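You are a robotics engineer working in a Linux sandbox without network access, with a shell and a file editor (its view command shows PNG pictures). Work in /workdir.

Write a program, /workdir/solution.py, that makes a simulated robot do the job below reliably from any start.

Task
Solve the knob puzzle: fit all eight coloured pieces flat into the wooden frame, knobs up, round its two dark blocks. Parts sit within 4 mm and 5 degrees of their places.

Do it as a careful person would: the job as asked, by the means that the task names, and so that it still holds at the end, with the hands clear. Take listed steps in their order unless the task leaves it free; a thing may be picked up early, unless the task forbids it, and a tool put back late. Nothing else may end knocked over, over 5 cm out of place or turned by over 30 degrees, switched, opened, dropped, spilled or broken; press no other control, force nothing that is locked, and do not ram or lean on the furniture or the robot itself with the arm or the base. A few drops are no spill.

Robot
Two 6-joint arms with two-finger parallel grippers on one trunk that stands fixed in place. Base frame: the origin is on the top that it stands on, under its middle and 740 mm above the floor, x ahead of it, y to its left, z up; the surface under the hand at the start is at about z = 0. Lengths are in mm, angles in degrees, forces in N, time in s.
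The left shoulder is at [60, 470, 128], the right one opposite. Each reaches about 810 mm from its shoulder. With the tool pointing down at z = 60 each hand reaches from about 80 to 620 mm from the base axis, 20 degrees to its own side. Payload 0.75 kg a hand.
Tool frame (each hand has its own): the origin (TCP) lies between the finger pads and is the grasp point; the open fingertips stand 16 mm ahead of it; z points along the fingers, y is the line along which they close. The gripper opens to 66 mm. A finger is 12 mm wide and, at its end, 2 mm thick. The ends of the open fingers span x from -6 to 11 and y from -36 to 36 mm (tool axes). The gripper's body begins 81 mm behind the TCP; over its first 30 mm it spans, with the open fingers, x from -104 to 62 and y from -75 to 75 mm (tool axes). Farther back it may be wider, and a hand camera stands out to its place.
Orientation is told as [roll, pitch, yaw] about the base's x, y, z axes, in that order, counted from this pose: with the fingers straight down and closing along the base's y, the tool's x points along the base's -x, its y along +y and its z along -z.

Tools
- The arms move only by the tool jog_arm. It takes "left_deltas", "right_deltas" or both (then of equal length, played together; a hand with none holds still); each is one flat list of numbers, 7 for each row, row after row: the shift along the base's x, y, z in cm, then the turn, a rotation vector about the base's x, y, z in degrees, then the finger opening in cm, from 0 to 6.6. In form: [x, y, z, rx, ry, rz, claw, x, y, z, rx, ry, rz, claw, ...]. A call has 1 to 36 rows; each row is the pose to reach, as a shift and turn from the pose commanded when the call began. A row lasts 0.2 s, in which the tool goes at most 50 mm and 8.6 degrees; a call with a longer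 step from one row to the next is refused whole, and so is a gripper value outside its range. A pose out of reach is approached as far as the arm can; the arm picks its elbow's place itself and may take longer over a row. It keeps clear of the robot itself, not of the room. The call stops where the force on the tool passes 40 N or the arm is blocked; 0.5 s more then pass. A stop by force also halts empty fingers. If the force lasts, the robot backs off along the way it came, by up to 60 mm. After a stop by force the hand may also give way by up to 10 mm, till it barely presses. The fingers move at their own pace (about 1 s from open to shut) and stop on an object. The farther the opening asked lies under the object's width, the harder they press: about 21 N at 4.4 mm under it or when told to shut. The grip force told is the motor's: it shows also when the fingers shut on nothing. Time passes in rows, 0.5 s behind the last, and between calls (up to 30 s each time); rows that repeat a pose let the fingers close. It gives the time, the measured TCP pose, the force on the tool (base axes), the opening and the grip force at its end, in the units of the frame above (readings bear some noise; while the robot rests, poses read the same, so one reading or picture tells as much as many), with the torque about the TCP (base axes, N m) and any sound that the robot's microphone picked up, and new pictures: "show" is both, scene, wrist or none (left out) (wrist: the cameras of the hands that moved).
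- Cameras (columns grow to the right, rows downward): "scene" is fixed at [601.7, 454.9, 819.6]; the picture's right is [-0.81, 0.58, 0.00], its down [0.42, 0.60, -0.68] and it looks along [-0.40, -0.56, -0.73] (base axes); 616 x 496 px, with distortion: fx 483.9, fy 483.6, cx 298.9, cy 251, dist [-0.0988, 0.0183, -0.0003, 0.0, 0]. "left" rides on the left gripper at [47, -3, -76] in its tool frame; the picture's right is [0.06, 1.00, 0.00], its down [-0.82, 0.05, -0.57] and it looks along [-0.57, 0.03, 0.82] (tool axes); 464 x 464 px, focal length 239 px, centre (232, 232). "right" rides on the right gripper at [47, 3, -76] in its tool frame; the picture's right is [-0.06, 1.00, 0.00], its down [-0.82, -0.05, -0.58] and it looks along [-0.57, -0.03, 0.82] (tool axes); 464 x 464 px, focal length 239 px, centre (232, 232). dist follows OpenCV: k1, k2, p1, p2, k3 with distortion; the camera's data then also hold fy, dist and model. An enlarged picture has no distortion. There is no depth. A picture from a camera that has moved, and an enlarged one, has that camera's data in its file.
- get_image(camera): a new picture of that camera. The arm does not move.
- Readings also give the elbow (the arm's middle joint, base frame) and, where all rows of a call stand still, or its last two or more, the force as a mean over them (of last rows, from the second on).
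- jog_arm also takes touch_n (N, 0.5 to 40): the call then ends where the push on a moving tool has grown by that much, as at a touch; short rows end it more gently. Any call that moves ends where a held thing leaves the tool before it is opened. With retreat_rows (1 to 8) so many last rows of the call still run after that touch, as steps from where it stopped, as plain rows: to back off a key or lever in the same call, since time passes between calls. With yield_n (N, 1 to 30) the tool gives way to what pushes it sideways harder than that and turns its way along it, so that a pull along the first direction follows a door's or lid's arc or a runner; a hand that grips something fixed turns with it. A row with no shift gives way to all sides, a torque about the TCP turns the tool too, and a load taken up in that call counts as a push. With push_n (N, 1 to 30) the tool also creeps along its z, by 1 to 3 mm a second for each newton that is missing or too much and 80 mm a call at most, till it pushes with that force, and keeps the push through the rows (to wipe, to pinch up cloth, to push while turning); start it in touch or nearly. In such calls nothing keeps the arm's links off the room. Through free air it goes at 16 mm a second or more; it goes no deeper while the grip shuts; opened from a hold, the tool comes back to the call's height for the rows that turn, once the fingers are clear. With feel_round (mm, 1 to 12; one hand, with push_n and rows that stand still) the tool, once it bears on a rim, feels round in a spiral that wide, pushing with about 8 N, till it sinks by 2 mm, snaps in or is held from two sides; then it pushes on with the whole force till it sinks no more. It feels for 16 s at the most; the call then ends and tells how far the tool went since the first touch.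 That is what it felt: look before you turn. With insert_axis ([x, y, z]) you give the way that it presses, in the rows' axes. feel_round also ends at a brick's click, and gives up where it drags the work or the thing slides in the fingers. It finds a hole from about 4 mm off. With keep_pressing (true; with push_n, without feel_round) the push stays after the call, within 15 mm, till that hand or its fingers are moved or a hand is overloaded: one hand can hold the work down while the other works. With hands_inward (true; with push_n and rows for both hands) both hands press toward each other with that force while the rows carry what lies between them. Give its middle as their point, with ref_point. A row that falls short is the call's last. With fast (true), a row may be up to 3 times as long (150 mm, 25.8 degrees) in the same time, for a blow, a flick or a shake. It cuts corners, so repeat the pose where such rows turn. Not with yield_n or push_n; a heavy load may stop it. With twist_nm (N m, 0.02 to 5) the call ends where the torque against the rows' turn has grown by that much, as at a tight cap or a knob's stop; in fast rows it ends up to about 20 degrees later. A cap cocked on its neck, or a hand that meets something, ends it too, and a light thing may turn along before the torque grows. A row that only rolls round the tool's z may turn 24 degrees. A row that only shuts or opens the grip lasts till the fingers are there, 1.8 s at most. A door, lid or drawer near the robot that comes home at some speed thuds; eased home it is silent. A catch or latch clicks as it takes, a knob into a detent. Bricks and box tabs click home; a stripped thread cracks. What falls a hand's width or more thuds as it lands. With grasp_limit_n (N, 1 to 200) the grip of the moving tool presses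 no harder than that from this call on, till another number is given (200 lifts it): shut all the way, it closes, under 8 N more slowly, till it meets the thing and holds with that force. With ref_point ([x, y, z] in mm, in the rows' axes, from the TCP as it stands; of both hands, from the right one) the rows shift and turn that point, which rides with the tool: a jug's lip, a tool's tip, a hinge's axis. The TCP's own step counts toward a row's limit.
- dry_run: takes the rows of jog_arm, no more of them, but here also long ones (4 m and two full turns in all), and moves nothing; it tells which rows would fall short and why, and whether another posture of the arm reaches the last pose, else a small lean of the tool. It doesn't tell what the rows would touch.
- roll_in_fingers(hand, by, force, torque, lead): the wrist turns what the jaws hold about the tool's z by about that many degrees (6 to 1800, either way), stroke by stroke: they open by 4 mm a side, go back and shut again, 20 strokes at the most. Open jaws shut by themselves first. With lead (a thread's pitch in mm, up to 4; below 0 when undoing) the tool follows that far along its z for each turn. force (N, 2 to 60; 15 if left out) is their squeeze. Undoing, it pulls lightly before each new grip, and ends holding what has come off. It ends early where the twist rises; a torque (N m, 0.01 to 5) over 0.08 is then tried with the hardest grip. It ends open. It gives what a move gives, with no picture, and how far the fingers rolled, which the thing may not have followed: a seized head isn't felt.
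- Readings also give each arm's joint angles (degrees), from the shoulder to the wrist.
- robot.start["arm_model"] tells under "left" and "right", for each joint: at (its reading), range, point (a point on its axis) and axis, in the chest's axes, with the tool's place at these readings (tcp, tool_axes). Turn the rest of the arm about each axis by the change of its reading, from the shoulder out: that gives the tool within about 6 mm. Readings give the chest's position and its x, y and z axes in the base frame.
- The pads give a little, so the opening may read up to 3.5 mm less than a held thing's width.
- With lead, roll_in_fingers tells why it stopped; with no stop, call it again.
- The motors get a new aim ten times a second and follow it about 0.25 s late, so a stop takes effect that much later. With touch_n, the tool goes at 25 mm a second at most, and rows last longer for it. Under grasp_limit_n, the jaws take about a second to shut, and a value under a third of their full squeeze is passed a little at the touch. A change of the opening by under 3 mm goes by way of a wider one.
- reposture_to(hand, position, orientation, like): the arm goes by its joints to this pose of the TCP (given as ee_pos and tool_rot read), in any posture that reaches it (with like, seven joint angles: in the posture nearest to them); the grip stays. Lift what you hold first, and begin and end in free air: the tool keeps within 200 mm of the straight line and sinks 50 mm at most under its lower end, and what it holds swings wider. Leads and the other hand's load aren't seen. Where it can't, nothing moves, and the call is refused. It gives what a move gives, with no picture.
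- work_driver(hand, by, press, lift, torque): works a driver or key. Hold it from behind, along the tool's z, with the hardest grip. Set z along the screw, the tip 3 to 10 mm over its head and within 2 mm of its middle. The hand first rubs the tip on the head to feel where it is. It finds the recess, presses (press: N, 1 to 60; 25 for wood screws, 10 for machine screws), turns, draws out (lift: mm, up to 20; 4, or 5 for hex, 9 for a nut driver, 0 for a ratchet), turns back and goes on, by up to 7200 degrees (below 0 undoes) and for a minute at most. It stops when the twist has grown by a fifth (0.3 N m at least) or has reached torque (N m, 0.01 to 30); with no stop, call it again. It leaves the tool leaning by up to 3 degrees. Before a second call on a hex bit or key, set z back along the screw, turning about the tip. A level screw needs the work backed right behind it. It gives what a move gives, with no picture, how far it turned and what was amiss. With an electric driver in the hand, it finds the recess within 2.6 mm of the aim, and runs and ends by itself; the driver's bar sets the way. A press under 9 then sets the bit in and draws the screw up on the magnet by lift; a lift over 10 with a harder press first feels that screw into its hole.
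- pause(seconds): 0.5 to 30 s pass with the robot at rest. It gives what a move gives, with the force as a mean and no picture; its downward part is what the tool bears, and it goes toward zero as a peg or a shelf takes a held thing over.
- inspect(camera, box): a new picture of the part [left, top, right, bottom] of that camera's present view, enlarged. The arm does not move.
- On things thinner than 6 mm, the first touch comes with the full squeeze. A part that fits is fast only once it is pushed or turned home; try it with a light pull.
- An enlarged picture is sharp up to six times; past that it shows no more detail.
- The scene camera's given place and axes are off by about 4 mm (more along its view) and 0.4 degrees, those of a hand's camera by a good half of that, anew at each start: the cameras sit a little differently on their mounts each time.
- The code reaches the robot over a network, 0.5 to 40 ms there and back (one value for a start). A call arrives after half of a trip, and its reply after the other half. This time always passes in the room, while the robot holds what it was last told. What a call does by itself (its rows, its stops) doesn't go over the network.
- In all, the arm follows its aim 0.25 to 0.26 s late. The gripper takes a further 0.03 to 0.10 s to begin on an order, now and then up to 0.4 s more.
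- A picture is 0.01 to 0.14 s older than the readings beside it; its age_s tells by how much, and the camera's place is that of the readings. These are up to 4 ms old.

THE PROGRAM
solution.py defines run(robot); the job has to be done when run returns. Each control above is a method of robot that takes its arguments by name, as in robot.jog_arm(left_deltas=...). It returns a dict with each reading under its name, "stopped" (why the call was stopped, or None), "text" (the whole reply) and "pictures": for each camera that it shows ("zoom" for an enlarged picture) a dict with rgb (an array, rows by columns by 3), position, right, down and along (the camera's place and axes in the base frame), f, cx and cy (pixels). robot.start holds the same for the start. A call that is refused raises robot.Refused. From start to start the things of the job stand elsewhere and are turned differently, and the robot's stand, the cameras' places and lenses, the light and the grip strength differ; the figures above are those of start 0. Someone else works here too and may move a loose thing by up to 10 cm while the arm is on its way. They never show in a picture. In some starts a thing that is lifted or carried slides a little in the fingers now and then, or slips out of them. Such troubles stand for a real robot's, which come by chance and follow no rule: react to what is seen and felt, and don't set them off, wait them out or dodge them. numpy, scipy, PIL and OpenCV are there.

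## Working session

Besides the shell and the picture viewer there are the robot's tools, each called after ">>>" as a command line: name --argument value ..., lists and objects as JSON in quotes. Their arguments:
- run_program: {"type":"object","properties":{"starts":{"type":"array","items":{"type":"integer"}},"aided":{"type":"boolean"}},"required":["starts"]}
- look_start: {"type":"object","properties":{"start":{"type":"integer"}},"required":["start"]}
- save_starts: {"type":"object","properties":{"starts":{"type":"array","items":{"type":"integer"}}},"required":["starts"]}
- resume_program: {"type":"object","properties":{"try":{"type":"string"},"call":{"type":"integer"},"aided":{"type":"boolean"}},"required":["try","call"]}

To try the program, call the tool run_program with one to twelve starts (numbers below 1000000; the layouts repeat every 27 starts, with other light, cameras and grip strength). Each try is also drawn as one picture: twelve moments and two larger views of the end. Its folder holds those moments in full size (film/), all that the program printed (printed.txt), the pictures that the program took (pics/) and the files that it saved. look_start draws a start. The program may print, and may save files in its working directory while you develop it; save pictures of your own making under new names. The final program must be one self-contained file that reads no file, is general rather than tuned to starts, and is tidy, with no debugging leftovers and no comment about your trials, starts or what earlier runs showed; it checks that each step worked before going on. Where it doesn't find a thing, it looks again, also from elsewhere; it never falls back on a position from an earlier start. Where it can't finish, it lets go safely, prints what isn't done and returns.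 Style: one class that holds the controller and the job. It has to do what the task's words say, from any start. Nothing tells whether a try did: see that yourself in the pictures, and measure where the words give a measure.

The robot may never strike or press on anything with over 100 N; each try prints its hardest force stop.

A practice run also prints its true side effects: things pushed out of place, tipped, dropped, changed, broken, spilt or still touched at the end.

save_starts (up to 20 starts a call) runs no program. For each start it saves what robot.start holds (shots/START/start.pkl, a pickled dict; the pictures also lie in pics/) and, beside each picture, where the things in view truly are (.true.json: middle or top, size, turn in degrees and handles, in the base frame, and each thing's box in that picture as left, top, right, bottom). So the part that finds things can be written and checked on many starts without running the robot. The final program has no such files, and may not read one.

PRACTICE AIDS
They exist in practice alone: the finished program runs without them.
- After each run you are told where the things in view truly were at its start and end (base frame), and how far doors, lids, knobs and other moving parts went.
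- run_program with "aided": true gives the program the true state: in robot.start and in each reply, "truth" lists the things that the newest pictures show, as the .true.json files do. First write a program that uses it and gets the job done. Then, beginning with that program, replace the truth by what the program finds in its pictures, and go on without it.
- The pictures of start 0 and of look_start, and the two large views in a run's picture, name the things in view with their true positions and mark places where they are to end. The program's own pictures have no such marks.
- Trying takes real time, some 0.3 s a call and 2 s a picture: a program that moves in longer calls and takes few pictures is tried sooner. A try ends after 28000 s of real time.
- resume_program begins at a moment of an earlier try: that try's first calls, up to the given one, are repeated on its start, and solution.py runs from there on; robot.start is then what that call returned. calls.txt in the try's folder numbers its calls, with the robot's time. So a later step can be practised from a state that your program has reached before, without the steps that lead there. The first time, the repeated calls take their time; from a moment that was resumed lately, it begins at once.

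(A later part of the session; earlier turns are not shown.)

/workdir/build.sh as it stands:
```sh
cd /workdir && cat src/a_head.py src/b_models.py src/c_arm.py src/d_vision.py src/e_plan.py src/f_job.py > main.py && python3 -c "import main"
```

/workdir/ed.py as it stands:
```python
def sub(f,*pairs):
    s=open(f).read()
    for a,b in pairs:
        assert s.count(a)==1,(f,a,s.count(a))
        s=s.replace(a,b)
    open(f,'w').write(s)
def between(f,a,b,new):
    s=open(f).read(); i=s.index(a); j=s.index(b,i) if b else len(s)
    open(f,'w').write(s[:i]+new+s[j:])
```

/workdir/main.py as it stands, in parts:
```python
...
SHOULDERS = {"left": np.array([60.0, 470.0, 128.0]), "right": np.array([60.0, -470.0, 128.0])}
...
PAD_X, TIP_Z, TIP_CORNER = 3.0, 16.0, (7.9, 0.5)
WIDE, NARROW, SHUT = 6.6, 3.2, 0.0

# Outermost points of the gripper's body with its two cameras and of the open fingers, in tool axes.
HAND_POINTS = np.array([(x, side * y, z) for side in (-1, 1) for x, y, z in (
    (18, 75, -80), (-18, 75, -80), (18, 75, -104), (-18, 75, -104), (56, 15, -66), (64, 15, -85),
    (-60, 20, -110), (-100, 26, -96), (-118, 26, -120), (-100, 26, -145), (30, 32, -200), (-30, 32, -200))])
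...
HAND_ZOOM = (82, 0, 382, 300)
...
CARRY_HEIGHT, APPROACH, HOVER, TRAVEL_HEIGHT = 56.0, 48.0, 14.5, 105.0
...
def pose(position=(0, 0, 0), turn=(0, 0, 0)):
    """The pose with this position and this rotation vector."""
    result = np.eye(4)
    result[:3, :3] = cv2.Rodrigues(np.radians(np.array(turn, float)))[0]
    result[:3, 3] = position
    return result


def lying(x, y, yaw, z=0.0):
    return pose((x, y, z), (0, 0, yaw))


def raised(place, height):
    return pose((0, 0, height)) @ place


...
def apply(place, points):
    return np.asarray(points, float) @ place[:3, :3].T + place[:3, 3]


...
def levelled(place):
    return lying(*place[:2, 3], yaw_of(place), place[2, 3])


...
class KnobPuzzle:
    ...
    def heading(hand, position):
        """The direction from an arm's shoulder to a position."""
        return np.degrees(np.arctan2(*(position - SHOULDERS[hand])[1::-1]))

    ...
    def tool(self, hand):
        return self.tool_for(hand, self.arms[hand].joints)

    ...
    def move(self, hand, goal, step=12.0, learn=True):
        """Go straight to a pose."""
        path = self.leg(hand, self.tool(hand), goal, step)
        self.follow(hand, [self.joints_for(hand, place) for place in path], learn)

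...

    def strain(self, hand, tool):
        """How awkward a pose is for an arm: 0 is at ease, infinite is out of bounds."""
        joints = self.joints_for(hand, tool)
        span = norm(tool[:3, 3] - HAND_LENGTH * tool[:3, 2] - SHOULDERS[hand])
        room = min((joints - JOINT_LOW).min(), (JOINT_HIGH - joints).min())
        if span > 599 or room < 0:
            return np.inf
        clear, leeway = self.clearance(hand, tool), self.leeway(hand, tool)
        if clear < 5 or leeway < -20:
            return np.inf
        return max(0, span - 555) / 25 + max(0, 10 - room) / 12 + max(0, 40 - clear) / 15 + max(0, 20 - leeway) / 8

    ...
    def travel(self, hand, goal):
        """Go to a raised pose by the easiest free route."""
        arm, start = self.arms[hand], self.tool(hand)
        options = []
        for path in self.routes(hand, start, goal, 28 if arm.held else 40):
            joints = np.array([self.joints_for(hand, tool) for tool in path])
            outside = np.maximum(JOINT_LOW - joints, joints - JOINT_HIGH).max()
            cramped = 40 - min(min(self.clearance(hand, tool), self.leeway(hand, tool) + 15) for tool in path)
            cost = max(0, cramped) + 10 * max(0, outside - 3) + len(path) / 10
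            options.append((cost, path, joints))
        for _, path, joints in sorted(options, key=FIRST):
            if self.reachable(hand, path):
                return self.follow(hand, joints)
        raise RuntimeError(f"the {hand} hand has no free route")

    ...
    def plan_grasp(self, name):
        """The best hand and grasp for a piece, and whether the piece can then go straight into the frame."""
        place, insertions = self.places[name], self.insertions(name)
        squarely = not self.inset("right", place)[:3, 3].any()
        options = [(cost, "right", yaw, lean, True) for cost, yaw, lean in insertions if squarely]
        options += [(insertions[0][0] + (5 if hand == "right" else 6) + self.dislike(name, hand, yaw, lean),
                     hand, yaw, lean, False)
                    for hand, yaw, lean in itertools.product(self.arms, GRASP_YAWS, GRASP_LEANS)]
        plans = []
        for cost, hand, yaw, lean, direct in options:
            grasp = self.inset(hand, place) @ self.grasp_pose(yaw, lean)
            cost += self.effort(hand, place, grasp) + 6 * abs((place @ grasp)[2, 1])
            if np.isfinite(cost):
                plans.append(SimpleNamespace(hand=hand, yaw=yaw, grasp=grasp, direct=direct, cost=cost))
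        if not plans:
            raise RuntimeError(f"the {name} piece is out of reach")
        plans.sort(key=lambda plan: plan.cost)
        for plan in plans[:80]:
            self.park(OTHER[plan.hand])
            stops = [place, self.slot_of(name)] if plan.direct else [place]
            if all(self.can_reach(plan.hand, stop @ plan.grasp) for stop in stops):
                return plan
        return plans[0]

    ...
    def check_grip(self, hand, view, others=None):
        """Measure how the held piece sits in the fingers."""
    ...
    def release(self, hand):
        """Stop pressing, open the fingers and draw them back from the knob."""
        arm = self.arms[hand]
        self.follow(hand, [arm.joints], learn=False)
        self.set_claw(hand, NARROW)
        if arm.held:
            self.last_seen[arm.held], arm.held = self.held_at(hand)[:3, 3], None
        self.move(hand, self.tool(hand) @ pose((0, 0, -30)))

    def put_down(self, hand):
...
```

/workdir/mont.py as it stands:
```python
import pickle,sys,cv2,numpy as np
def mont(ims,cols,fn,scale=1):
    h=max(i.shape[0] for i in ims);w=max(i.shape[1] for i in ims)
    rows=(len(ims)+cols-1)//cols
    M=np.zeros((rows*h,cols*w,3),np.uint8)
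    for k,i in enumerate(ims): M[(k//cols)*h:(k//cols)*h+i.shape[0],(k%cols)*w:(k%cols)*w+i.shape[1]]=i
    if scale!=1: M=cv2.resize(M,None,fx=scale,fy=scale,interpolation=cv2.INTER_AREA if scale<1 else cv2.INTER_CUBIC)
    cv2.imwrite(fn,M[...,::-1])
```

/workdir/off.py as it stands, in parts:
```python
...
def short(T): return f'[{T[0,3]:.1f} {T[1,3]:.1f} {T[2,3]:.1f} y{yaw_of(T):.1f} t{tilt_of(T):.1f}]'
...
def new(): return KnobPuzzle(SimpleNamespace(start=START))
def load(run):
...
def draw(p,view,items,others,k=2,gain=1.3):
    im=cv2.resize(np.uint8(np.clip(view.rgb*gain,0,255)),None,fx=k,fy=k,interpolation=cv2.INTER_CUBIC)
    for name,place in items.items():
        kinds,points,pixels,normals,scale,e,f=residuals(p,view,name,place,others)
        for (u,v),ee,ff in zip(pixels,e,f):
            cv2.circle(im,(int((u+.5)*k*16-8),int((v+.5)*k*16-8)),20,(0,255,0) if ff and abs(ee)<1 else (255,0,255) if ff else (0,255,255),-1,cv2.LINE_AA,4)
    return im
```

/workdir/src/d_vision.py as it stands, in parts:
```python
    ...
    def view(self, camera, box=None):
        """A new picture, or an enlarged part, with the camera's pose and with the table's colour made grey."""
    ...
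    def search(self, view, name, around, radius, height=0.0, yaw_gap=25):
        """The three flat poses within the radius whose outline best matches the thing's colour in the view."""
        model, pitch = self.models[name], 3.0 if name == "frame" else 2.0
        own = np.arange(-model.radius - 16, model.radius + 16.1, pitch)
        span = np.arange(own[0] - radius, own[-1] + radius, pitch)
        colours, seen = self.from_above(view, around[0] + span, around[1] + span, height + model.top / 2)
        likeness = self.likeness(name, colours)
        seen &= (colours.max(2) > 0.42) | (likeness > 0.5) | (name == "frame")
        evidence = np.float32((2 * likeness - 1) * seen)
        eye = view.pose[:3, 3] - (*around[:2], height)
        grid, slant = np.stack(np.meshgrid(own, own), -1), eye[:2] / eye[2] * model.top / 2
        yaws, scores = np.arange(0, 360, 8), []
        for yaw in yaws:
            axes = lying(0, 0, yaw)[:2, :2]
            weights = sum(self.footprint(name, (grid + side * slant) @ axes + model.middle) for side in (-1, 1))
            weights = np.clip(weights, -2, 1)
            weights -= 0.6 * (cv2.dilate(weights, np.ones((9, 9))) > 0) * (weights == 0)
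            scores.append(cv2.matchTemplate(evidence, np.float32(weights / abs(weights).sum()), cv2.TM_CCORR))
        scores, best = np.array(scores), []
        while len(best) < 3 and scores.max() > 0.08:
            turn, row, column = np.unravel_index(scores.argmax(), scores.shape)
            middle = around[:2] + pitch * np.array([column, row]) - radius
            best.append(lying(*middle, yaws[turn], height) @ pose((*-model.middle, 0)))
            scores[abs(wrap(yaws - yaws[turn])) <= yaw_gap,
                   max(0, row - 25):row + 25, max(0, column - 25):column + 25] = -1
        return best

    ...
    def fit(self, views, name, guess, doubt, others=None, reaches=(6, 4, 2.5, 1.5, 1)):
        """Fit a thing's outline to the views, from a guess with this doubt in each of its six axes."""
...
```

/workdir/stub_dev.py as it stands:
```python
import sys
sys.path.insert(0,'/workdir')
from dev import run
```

```bash
cd /workdir; cp main.py solution.py; for d in runs/036_*; do echo $d; grep -E "PROBE|Error" $d/dev.txt | cut -c1-300; done
```

```text
runs/036_start14
 102 PROBE 45 56 140:b140 r141 z55 t1 | 134:b134 r134 z55 t1 | 128:b128 r128 z54 t0 | 122:b122 r122 z55 t0 | 116:b116 r116 z55 t0 | 110:b113 r113 z55 t0 | 104:b112 r112 z55 t2
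 120 PROBE 45 35 140:b141 r142 z34 t0 | 134:b135 r135 z34 t1 | 128:b128 r128 z34 t0 | 122:b123 r123 z34 t0 | 116:b118 r118 z34 t0 | 110:b113 r113 z34 t1 | 104:b112 r112 z34 t3
 146 PROBE 45 22 140:b141 r142 z21 t1 | 134:b135 r136 z20 t1 | 128:b129 r130 z20 t1 | 122:b123 r124 z21 t1 | 116:b118 r118 z20 t1 | 110:b111 r112 z21 t1 | 104:b105 r106 z21 t1 | 98:b98 r99 z21 t1 | 92:b91 r92 z21 t1 | 86:b86 r87 z21 t1 | 80:b80 r81 z21 t1
 172 PROBE 45 10 140:b140 r142 z8 t1 | 134:b135 r136 z9 t1 | 128:b129 r129 z9 t1 | 122:b124 r124 z9 t1 | 116:b117 r118 z9 t1 | 110:b110 r111 z9 t1 | 104:b104 r105 z9 t1 | 98:b98 r99 z9 t1 | 92:b92 r93 z9 t1 | 86:b87 r87 z9 t1 | 80:b81 r82 z9 t1
 196 PROBE 20 56 140:b140 r141 z55 t1 | 134:b134 r135 z55 t1 | 128:b128 r129 z56 t1 | 122:b122 r122 z55 t1 | 116:b116 r117 z55 t1 | 110:b111 r112 z55 t1 | 104:b106 r107 z54 t3 | 98:b100 r102 z54 t3 | 92:b95 r98 z53 t4 | 86:b88 r91 z51 t6
 222 PROBE 20 35 140:b140 r143 z30 t6 | 134:b133 r137 z30 t5 | 128:b128 r131 z29 t6 | 122:b122 r125 z31 t5 | 116:b115 r119 z30 t5 | 110:b109 r113 z30 t5 | 104:b104 r107 z30 t5 | 98:b98 r102 z30 t5 | 92:b93 r96 z30 t5 | 86:b87 r91 z30 t5 | 80:b86 r89 z29 t7
 248 PROBE 20 22 140:b140 r143 z16 t6 | 134:b134 r138 z16 t6 | 128:b128 r132 z16 t6 | 122:b122 r126 z17 t6 | 116:b117 r120 z17 t6 | 110:b110 r114 z17 t6 | 104:b104 r108 z17 t6 | 98:b98 r102 z17 t6 | 92:b92 r96 z16 t6 | 86:b86 r89 z17 t6 | 80:b81 r84 z17 t6
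 274 PROBE 20 10 140:b141 r144 z5 t6 | 134:b135 r139 z5 t6 | 128:b128 r132 z5 t6 | 122:b123 r127 z5 t6 | 116:b118 r121 z4 t6 | 110:b111 r115 z4 t6 | 104:b104 r108 z5 t6 | 98:b99 r102 z4 t6 | 92:b92 r96 z5 t6 | 86:b86 r90 z4 t6 | 80:b80 r84 z5 t6
 298 PROBE 62 56 140:b139 r141 z50 t6 | 134:b131 r134 z50 t6 | 128:b126 r129 z49 t6 | 122:b120 r123 z50 t6 | 116:b114 r117 z50 t6 | 110:b108 r111 z50 t6 | 104:b100 r103 z50 t6 | 98:b97 r100 z50 t6 | 92:b94 r98 z49 t8 | 86:b86 r91 z45 t12
 324 PROBE 62 35 140:b140 r145 z25 t12 | 134:b134 r139 z25 t12 | 128:b128 r133 z24 t12 | 122:b122 r126 z24 t12 | 116:b116 r120 z24 t12 | 110:b109 r114 z24 t12 | 104:b103 r108 z24 t12 | 98:b97 r102 z24 t12 | 92:b90 r96 z24 t12 | 86:b86 r91 z24 t12 | 80:b80 r86 z22 t16
 350 PROBE 62 22 140:b139 r145 z9 t15 | 134:b136 r141 z9 t16 | 128:b128 r134 z9 t16 | 122:b122 r128 z11 t16 | 116:b116 r122 z10 t16 | 110:b111 r116 z10 t16 | 104:b105 r110 z10 t15 | 98:b99 r104 z9 t16 | 92:b91 r96 z10 t15 | 86:b86 r91 z9 t15 | 80:b80 r86 z10 t16
 376 PROBE 62 10 140:b142 r147 z-4 t15 | 134:b135 r141 z-3 t16 | 128:b128 r134 z-3 t15 | 122:b123 r128 z-3 t15 | 116:b117 r123 z-3 t16 | 110:b111 r116 z-3 t16 | 104:b104 r110 z-3 t15 | 98:b99 r104 z-3 t15 | 92:b92 r97 z-2 t15 | 86:b87 r93 z-2 t15 | 80:b80 r85 z-3 t16
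runs/036_start245
 103 PROBE 0 56 140:b139 r139 z54 t0 | 134:b134 r134 z54 t0 | 128:b128 r128 z54 t0 | 122:b121 r122 z54 t0 | 116:b116 r116 z54 t0 | 110:b109 r109 z54 t0 | 104:b106 r106 z55 t1 | 98:b102 r103 z54 t1
 123 PROBE 0 35 140:b140 r140 z32 t0 | 134:b133 r133 z33 t0 | 128:b127 r127 z32 t0 | 122:b120 r120 z33 t0 | 116:b114 r115 z33 t0 | 110:b108 r109 z34 t0 | 104:b106 r106 z34 t1 | 98:b100 r101 z31 t4
 149 PROBE 0 22 140:b140 r141 z18 t3 | 134:b134 r134 z18 t3 | 128:b127 r128 z18 t3 | 122:b121 r122 z18 t3 | 116:b115 r116 z19 t3 | 110:b109 r110 z18 t3 | 104:b104 r104 z18 t3 | 98:b98 r98 z18 t3 | 92:b92 r93 z18 t3 | 86:b85 r87 z19 t3 | 80:b79 r81 z18 t3
 175 PROBE 0 10 140:b140 r141 z6 t3 | 134:b134 r135 z6 t3 | 128:b128 r129 z5 t3 | 122:b122 r123 z5 t3 | 116:b115 r116 z6 t3 | 110:b111 r111 z6 t3 | 104:b103 r104 z7 t3 | 98:b98 r100 z7 t3 | 92:b92 r94 z7 t3 | 86:b86 r87 z6 t3 | 80:b80 r82 z6 t3
 197 PROBE -15 56 140:b140 r141 z52 t3 | 134:b134 r134 z52 t3 | 128:b127 r128 z52 t3 | 122:b121 r121 z51 t3 | 116:b115 r115 z52 t3 | 110:b110 r111 z52 t3 | 104:b104 r105 z51 t5 | 98:b97 r99 z49 t6 | 92:b93 r95 z49 t7
 223 PROBE -15 35 140:b139 r141 z28 t7 | 134:b133 r135 z28 t7 | 128:b128 r130 z28 t7 | 122:b121 r124 z28 t7 | 116:b116 r119 z27 t7 | 110:b110 r112 z28 t7 | 104:b104 r106 z28 t7 | 98:b97 r100 z28 t7 | 92:b94 r96 z28 t7 | 86:b89 r91 z27 t9 | 80:b87 r89 z26 t11
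 249 PROBE -15 22 140:b140 r143 z11 t10 | 134:b134 r137 z12 t10 | 128:b129 r132 z12 t10 | 122:b123 r126 z12 t10 | 116:b116 r120 z12 t10 | 110:b109 r112 z12 t10 | 104:b104 r107 z12 t10 | 98:b98 r101 z12 t10 | 92:b92 r95 z12 t10 | 86:b87 r90 z12 t10 | 80:b81 r84 z12 t10
 275 PROBE -15 10 140:b141 r144 z0 t10 | 134:b133 r136 z0 t10 | 128:b128 r131 z0 t10 | 122:b122 r125 z0 t10 | 116:b116 r119 z1 t10 | 110:b111 r114 z0 t10 | 104:b105 r108 z1 t10 | 98:b99 r102 z1 t10 | 92:b93 r95 z1 t10 | 86:b87 r90 z0 t10 | 80:b81 r84 z0 t10
 299 PROBE 18 56 140:b139 r144 z45 t10 | 134:b133 r137 z45 t10 | 128:b126 r130 z46 t10 | 122:b121 r125 z46 t10 | 116:b115 r119 z46 t10 | 110:b108 r113 z46 t10 | 104:b103 r108 z46 t10 | 98:b98 r102 z46 t10 | 92:b93 r98 z44 t12 | 86:b87 r93 z43 t15
 325 PROBE 18 35 140:b140 r145 z21 t14 | 134:b134 r140 z21 t14 | 128:b128 r133 z21 t14 | 122:b121 r127 z22 t14 | 116:b116 r121 z22 t15 | 110:b110 r115 z22 t15 | 104:b104 r110 z23 t15 | 98:b98 r104 z22 t15 | 92:b92 r98 z23 t15 | 86:b86 r91 z22 t15 | 80:b81 r87 z20 t18
 351 PROBE 18 22 140:b141 r147 z8 t18 | 134:b135 r141 z7 t18 | 128:b129 r135 z7 t18 | 122:b123 r129 z8 t18 | 116:b118 r124 z8 t18 | 110:b111 r117 z8 t18 | 104:b105 r111 z8 t18 | 98:b98 r104 z8 t18 | 92:b93 r98 z8 t18 | 86:b87 r93 z8 t18 | 80:b80 r87 z8 t18
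 377 PROBE 18 10 140:b142 r147 z-6 t20 | 134:b136 r143 z-6 t20 | 128:b130 r135 z-6 t20 | 122:b123 r129 z-6 t20 | 116:b118 r125 z-6 t20 | 110:b109 r115 z-6 t19 | 104:b107 r113 z-6 t20 | 98:b98 r105 z-6 t20 | 92:b94 r100 z-5 t20 | 86:b87 r93 z-6 t20 | 80:b80 r87 z-6 t20
 403 PROBE 80 56 140:b138 r147 z39 t20 | 134:b132 r141 z40 t20 | 128:b126 r136 z39 t20 | 122:b120 r129 z40 t20 | 116:b115 r124 z40 t20 | 110:b108 r117 z40 t20 | 104:b102 r112 z40 t20 | 98:b95 r103 z40 t20 | 92:b89 r97 z40 t20 | 86:b83 r92 z40 t20 | 80:b78 r86 z40 t20
```

```bash
cd /workdir
cat seg.sh; awk '$1>=556 && $1<=584' runs/033_start242/dev.txt | cut -c1-200 | head -20; grep -n "CARRY_HEIGHT\|APPROACH" src/*.py
```

```text
# usage: sh seg.sh 026_start23 from to
grep -v "stops so far\|fit frame_view\|   seat \|locate right frame\|dry:" runs/$1/dev.txt | awk -v a=$2 -v b=$3 '$1>=a && $1<=b' | cut -c1-${4:-175}
 564   locate right frame None TRUE[ 219. -261.  -23.] z0 t0
 564 TROUBLE RuntimeError('the frame is not where it was')
 570   locate scene frame [221.2 -255.5 -1.5 y-23.5 t0.3] sh0.92 n938 sc787 TRUE[ 219. -261.  -23.] z0 t0
 575   locate right frame [207.6 -258.4 5.7 y-23.6 t2.7] sh0.98 n875 sc798 TRUE[ 219. -261.  -23.] z0 t0
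 577     fit frame_view [207.4 -258.6 5.5 y-23.6 t2.8] sh0.96 n860 sc758 [0.05, 0.05, 0.14]
 582   locate right frame [215.1 -258.2 3.9 y-23.6 t0.2] sh0.99 n915 sc851 TRUE[ 219. -261.  -23.] z0 t0
 584     fit frame_view [215.1 -258.3 4.1 y-23.6 t0.3] sh0.97 n902 sc806 [0.05, 0.05, 0.13]
 584     seat red [0.4 -0.3 -0.0 y0.4 t0.0] sh1.00 n180 sc170 aside0.6 free [0.4 -0.5 0.0 y0.2 t1.6] up0.1 1.01 TRUE[ 236.1 -323.2  -23. ] z10 t0
 584     seat pink [0.3 -0.8 -0.0 y0.4 t0.0] sh1.00 n179 sc170 aside1.0 free [0.4 -0.8 -0.2 y0.4 t0.6] up0.0 1.00 TRUE[ 252. -287.  -23.] z10 t0
 584     seat yellow [0.4 -0.3 0.0 y0.2 t0.0] sh1.00 n127 sc121 aside0.5 free [0.5 -0.3 0.6 y0.3 t2.2] up1.7 1.01 TRUE[ 267.8 -249.1  -23. ] z10 t0
 584     seat blue [0.2 0.3 0.0 y-0.5 t0.0] sh1.00 n172 sc164 aside0.6 free [0.3 0.3 0.1 y-0.5 t0.6] up0.2 1.00 TRUE[ 223.8 -251.1  -24. ] z10 t0
 584     seat orange [0.2 0.4 0.0 y-0.3 t0.0] sh1.00 n148 sc139 aside0.6 free [0.3 0.4 0.9 y-0.3 t0.7] up1.0 1.02 TRUE[ 221.1 -206.7  -24. ] z10 t0
 584     seat purple [-0.7 0.5 -0.0 y-0.1 t0.0] sh1.00 n163 sc148 aside0.9 free [-0.4 0.5 -1.0 y-0.1 t2.5] up-0.1 1.05 TRUE[ 175.7 -208.9  -23. ] z10 t0
 584     seat white [-0.6 0.9 -0.0 y-0.1 t0.0] sh1.00 n182 sc171 aside1.1 free [-0.7 0.8 -0.1 y-0.0 t0.2] up-0.0 1.01 TRUE[ 178.6 -253.2  -23. ] z10 t0
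 584     seat green [0.1 0.8 -0.0 y1.6 t0.0] sh1.00 n182 sc173 aside1.4 free [0.1 0.6 0.3 y1.8 t1.9] up0.7 1.03 TRUE[ 181.5 -298.   -22. ] z10 t0
 584 OVERVIEW [215.2 -259.1 4.3 y-23.6 t0.0] [-3.6  0.1  0. ] -2.7 [ 46.9   3.8 -79. ] {0: 746, 1: 590} seated 8 bias [0.02, 0.01, 0.12, 0.03, -0.06, -0.02] drag [-0.  -0.   0.4  0.6 -0.1  0.4]
src/a_head.py:61:CARRY_HEIGHT, APPROACH, HOVER, TRAVEL_HEIGHT = 56.0, 48.0, 14.5, 105.0
src/e_plan.py:122:        for stop in (tool, raised(tool, CARRY_HEIGHT), self.lookout(hand, tool)):
src/f_job.py:206:        arm.origin = raised(levelled(fit.place), CARRY_HEIGHT) @ plan.grasp
src/f_job.py:253:        self.travel(hand, raised(spot, CARRY_HEIGHT) @ inv(arm.grip))
src/f_job.py:285:        self.travel("right", raised(self.slot_of(name), APPROACH) @ inv(arm.grip))
src/f_job.py:286:        self.line_up(self.sight(name, first=True), APPROACH - 8, 1.2)
```

```bash
cd /workdir; cat > t41.py <<'E'
from off import *
K=load('033_start242'); p=new()
ks=[k for k in K if k['n'] in (564,575)]
ims=[]
for k in ks:
    print(k['n'],k['caller'],short(k['guess']),short(k['fit'].place),k['fit'].share,k['fit'].count)
for n in (564,575):
    k=max([k for k in ks if k['n']==n],key=lambda k:k['fit'].score); p.seated=k['seated']
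    ims.append(draw(p,k['view'],{'frame':k['fit'].place},{}))
mont(ims,2,'pics/m242.png',0.8)
E
python3 t41.py
```

```text
564 locate [196.9 -267.5 0.0 y-112.0 t0.0] [193.5 -271.9 -3.2 y-113.6 t0.7] 0.1814300960512273 170
564 locate [196.9 -264.5 0.0 y72.0 t0.0] [191.9 -273.6 -21.6 y66.3 t1.8] 0.24717832957110608 219
564 locate [205.9 -270.5 0.0 y160.0 t0.0] [206.9 -265.9 2.4 y156.3 t1.7] 0.3009367681498829 257
564 locate [224.9 -257.5 6.5 y-25.0 t0.0] [210.9 -257.8 12.9 y-23.5 t1.0] 0.5060096153846154 421
575 locate [223.2 -259.5 0.0 y64.0 t0.0] [220.9 -254.7 0.3 y66.7 t1.4] 0.1753393665158371 155
575 locate [205.2 -259.5 0.0 y160.0 t0.0] [207.5 -258.5 5.3 y156.4 t3.0] 0.2986577181208054 267
575 locate [202.2 -259.5 0.0 y-24.0 t0.0] [207.6 -258.4 5.7 y-23.6 t2.7] 0.9776536312849162 875
575 locate [221.2 -255.5 -1.5 y-23.5 t0.0] [207.6 -258.4 5.7 y-23.6 t2.7] 0.9753914988814317 872
```

View /workdir/pics/m242.png

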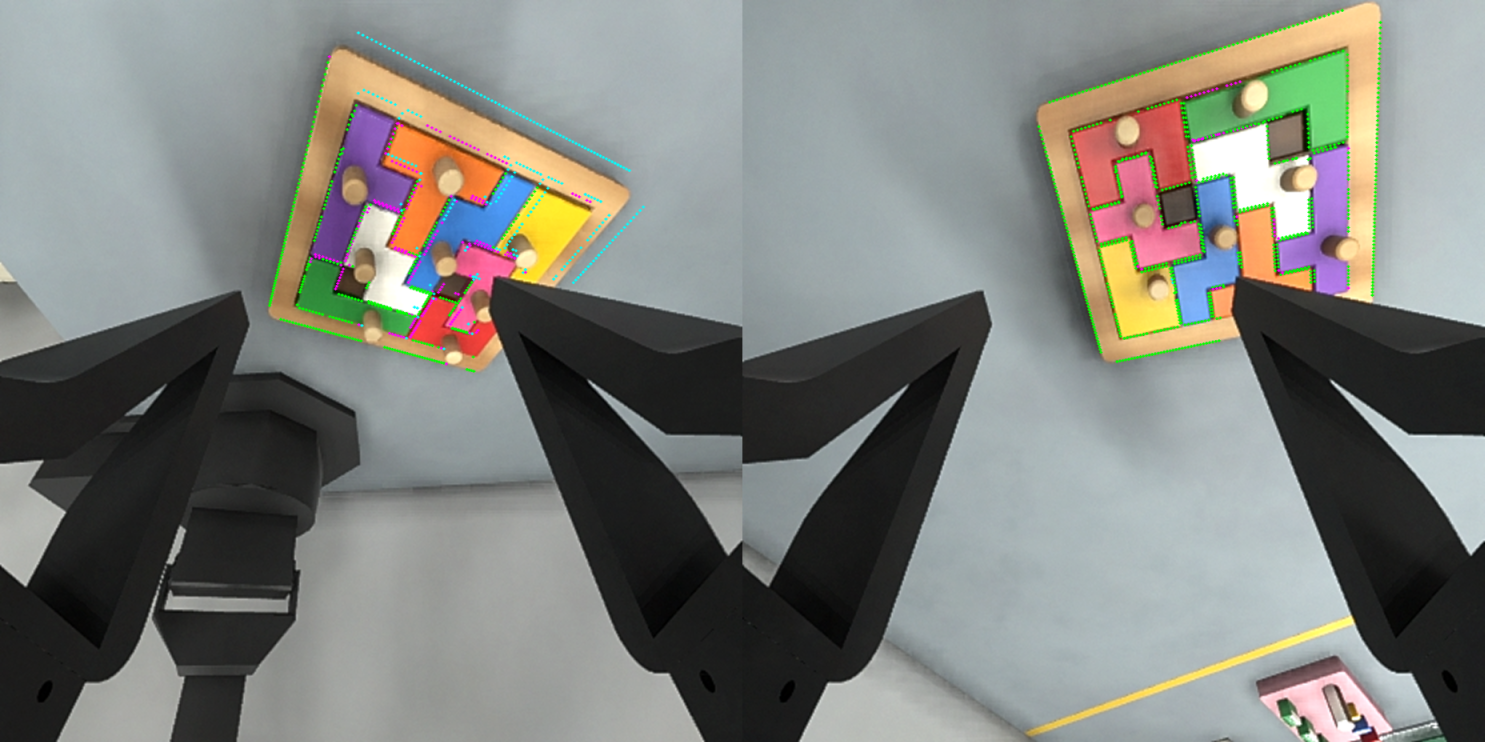

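```bash
cd /workdir; python3 - <<'E'
from ed import *
sub('src/a_head.py',("CARRY_HEIGHT, APPROACH, HOVER, TRAVEL_HEIGHT = 56.0, 48.0, 14.5, 105.0","CARRY_HEIGHT, APPROACH, HOVER, TRAVEL_HEIGHT = 62.0, 56.0, 14.5, 105.0"),
 ("WIDE, NARROW, SHUT = 6.6, 3.2, 0.0\n","WIDE, NARROW, SHUT = 6.6, 3.2, 0.0\n\n# An arm's foot overhangs the table: within this radius, a piece is lifted no higher than this.\nFOOT_RADIUS, FOOT_HEADROOM = 124.0, 20.0\n"))
sub('src/d_vision.py',("The three flat poses","The four flat poses"),("while len(best) < 3 and","while len(best) < 4 and"))
sub('src/e_plan.py',("    def strain(self, hand, tool):","""    def under_foot(self, hand, name, place):
        \"\"\"How far a piece at this place reaches in under the overhang of an arm's foot.\"\"\"
        corners = apply(place, self.models[name].solids) - SHOULDERS[hand]
        return max(0, FOOT_RADIUS - norm(corners[..., :2], axis=-1).min())

    def strain(self, hand, tool):"""),
("            options.append((cost, path, joints))\n","""            if arm.held:
                cost += 5 * max(self.under_foot(hand, arm.held, tool @ arm.grip) for tool in path)
            options.append((cost, path, joints))
"""))
sub('src/f_job.py',("""        arm.origin = raised(levelled(fit.place), CARRY_HEIGHT) @ plan.grasp
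        self.check_grip(hand, self.view(hand, HAND_ZOOM), others)
        self.move(hand, raised(self.tool(hand), 20), 8)
        self.move(hand, arm.origin, 15)
        return True
""","""        self.lift(hand, levelled(fit.place), others)
        return True

    def lift(self, hand, place, others):
        \"\"\"Check the grip on the piece at this place and raise it, drawing it out from under the arm's foot first.\"\"\"
        arm = self.arms[hand]
        distance = self.under_foot(hand, arm.held, place)
        outward = pose(apply(lying(0, 0, self.heading(hand, place[:3, 3])), (distance, 0, 0)))
        arm.origin = outward @ raised(place, CARRY_HEIGHT) @ arm.grasp
        self.check_grip(hand, self.view(hand, HAND_ZOOM), others)
        self.move(hand, raised(self.tool(hand), FOOT_HEADROOM), 8)
        if distance:
            self.move(hand, outward @ self.tool(hand), 8)
        self.move(hand, arm.origin, 15)
"""),("APPROACH - 8, 1.2)","APPROACH - 16, 1.2)"))
E
sh build.sh; python3 -m pyflakes main.py 2>/dev/null; awk 'length>120' main.py; grep -n "FOOT_" main.py
```

```text
49:FOOT_RADIUS, FOOT_HEADROOM = 124.0, 20.0
779:        return max(0, FOOT_RADIUS - norm(corners[..., :2], axis=-1).min())
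1154:        self.move(hand, raised(self.tool(hand), FOOT_HEADROOM), 8)
```

```bash
cd /workdir; python3 - <<'E'
from ed import *
sub('src/e_plan.py',("""    def under_foot(self, hand, name, place):
        \"\"\"How far a piece at this place reaches in under the overhang of an arm's foot.\"\"\"
        corners = apply(place, self.models[name].solids) - SHOULDERS[hand]
        return max(0, FOOT_RADIUS - norm(corners[..., :2], axis=-1).min())
""","""    def way_out(self, hand, name, place):
        \"\"\"The shift that draws a piece at this place out from under the overhang of an arm's foot.\"\"\"
        corners = apply(place, self.models[name].solids) - SHOULDERS[hand]
        depth = max(0, FOOT_RADIUS - norm(corners[..., :2], axis=-1).min())
        return apply(lying(0, 0, self.heading(hand, place[:3, 3])), (depth, 0, 0))
"""),("max(self.under_foot(hand, arm.held, tool @ arm.grip) for tool in path)","max(norm(self.way_out(hand, arm.held, tool @ arm.grip)) for tool in path)"),
("""        plans = []
""","""        plans, lifted = [], raised(pose(self.way_out("right", name, place)) @ place, CARRY_HEIGHT)
"""),
("            if np.isfinite(cost):\n                plans.append","            if np.isfinite(cost) and np.isfinite(self.strain(hand, lifted @ grasp)):\n                plans.append"))
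sub('src/f_job.py',("""        distance = self.under_foot(hand, arm.held, place)
        outward = pose(apply(lying(0, 0, self.heading(hand, place[:3, 3])), (distance, 0, 0)))
        arm.origin = outward @ raised(place, CARRY_HEIGHT) @ arm.grasp
""","""        way_out = self.way_out(hand, arm.held, place)
        arm.origin = pose(way_out) @ raised(place, CARRY_HEIGHT) @ arm.grasp
"""),("""        if distance:
            self.move(hand, outward @ self.tool(hand), 8)
""","""        if way_out.any():
            self.move(hand, pose(way_out) @ self.tool(hand), 8)
"""))
E
sh build.sh; python3 -m pyflakes main.py 2>/dev/null; awk 'length>120' main.py; cp stub_dev.py solution.py
```

```text
(no output)
```

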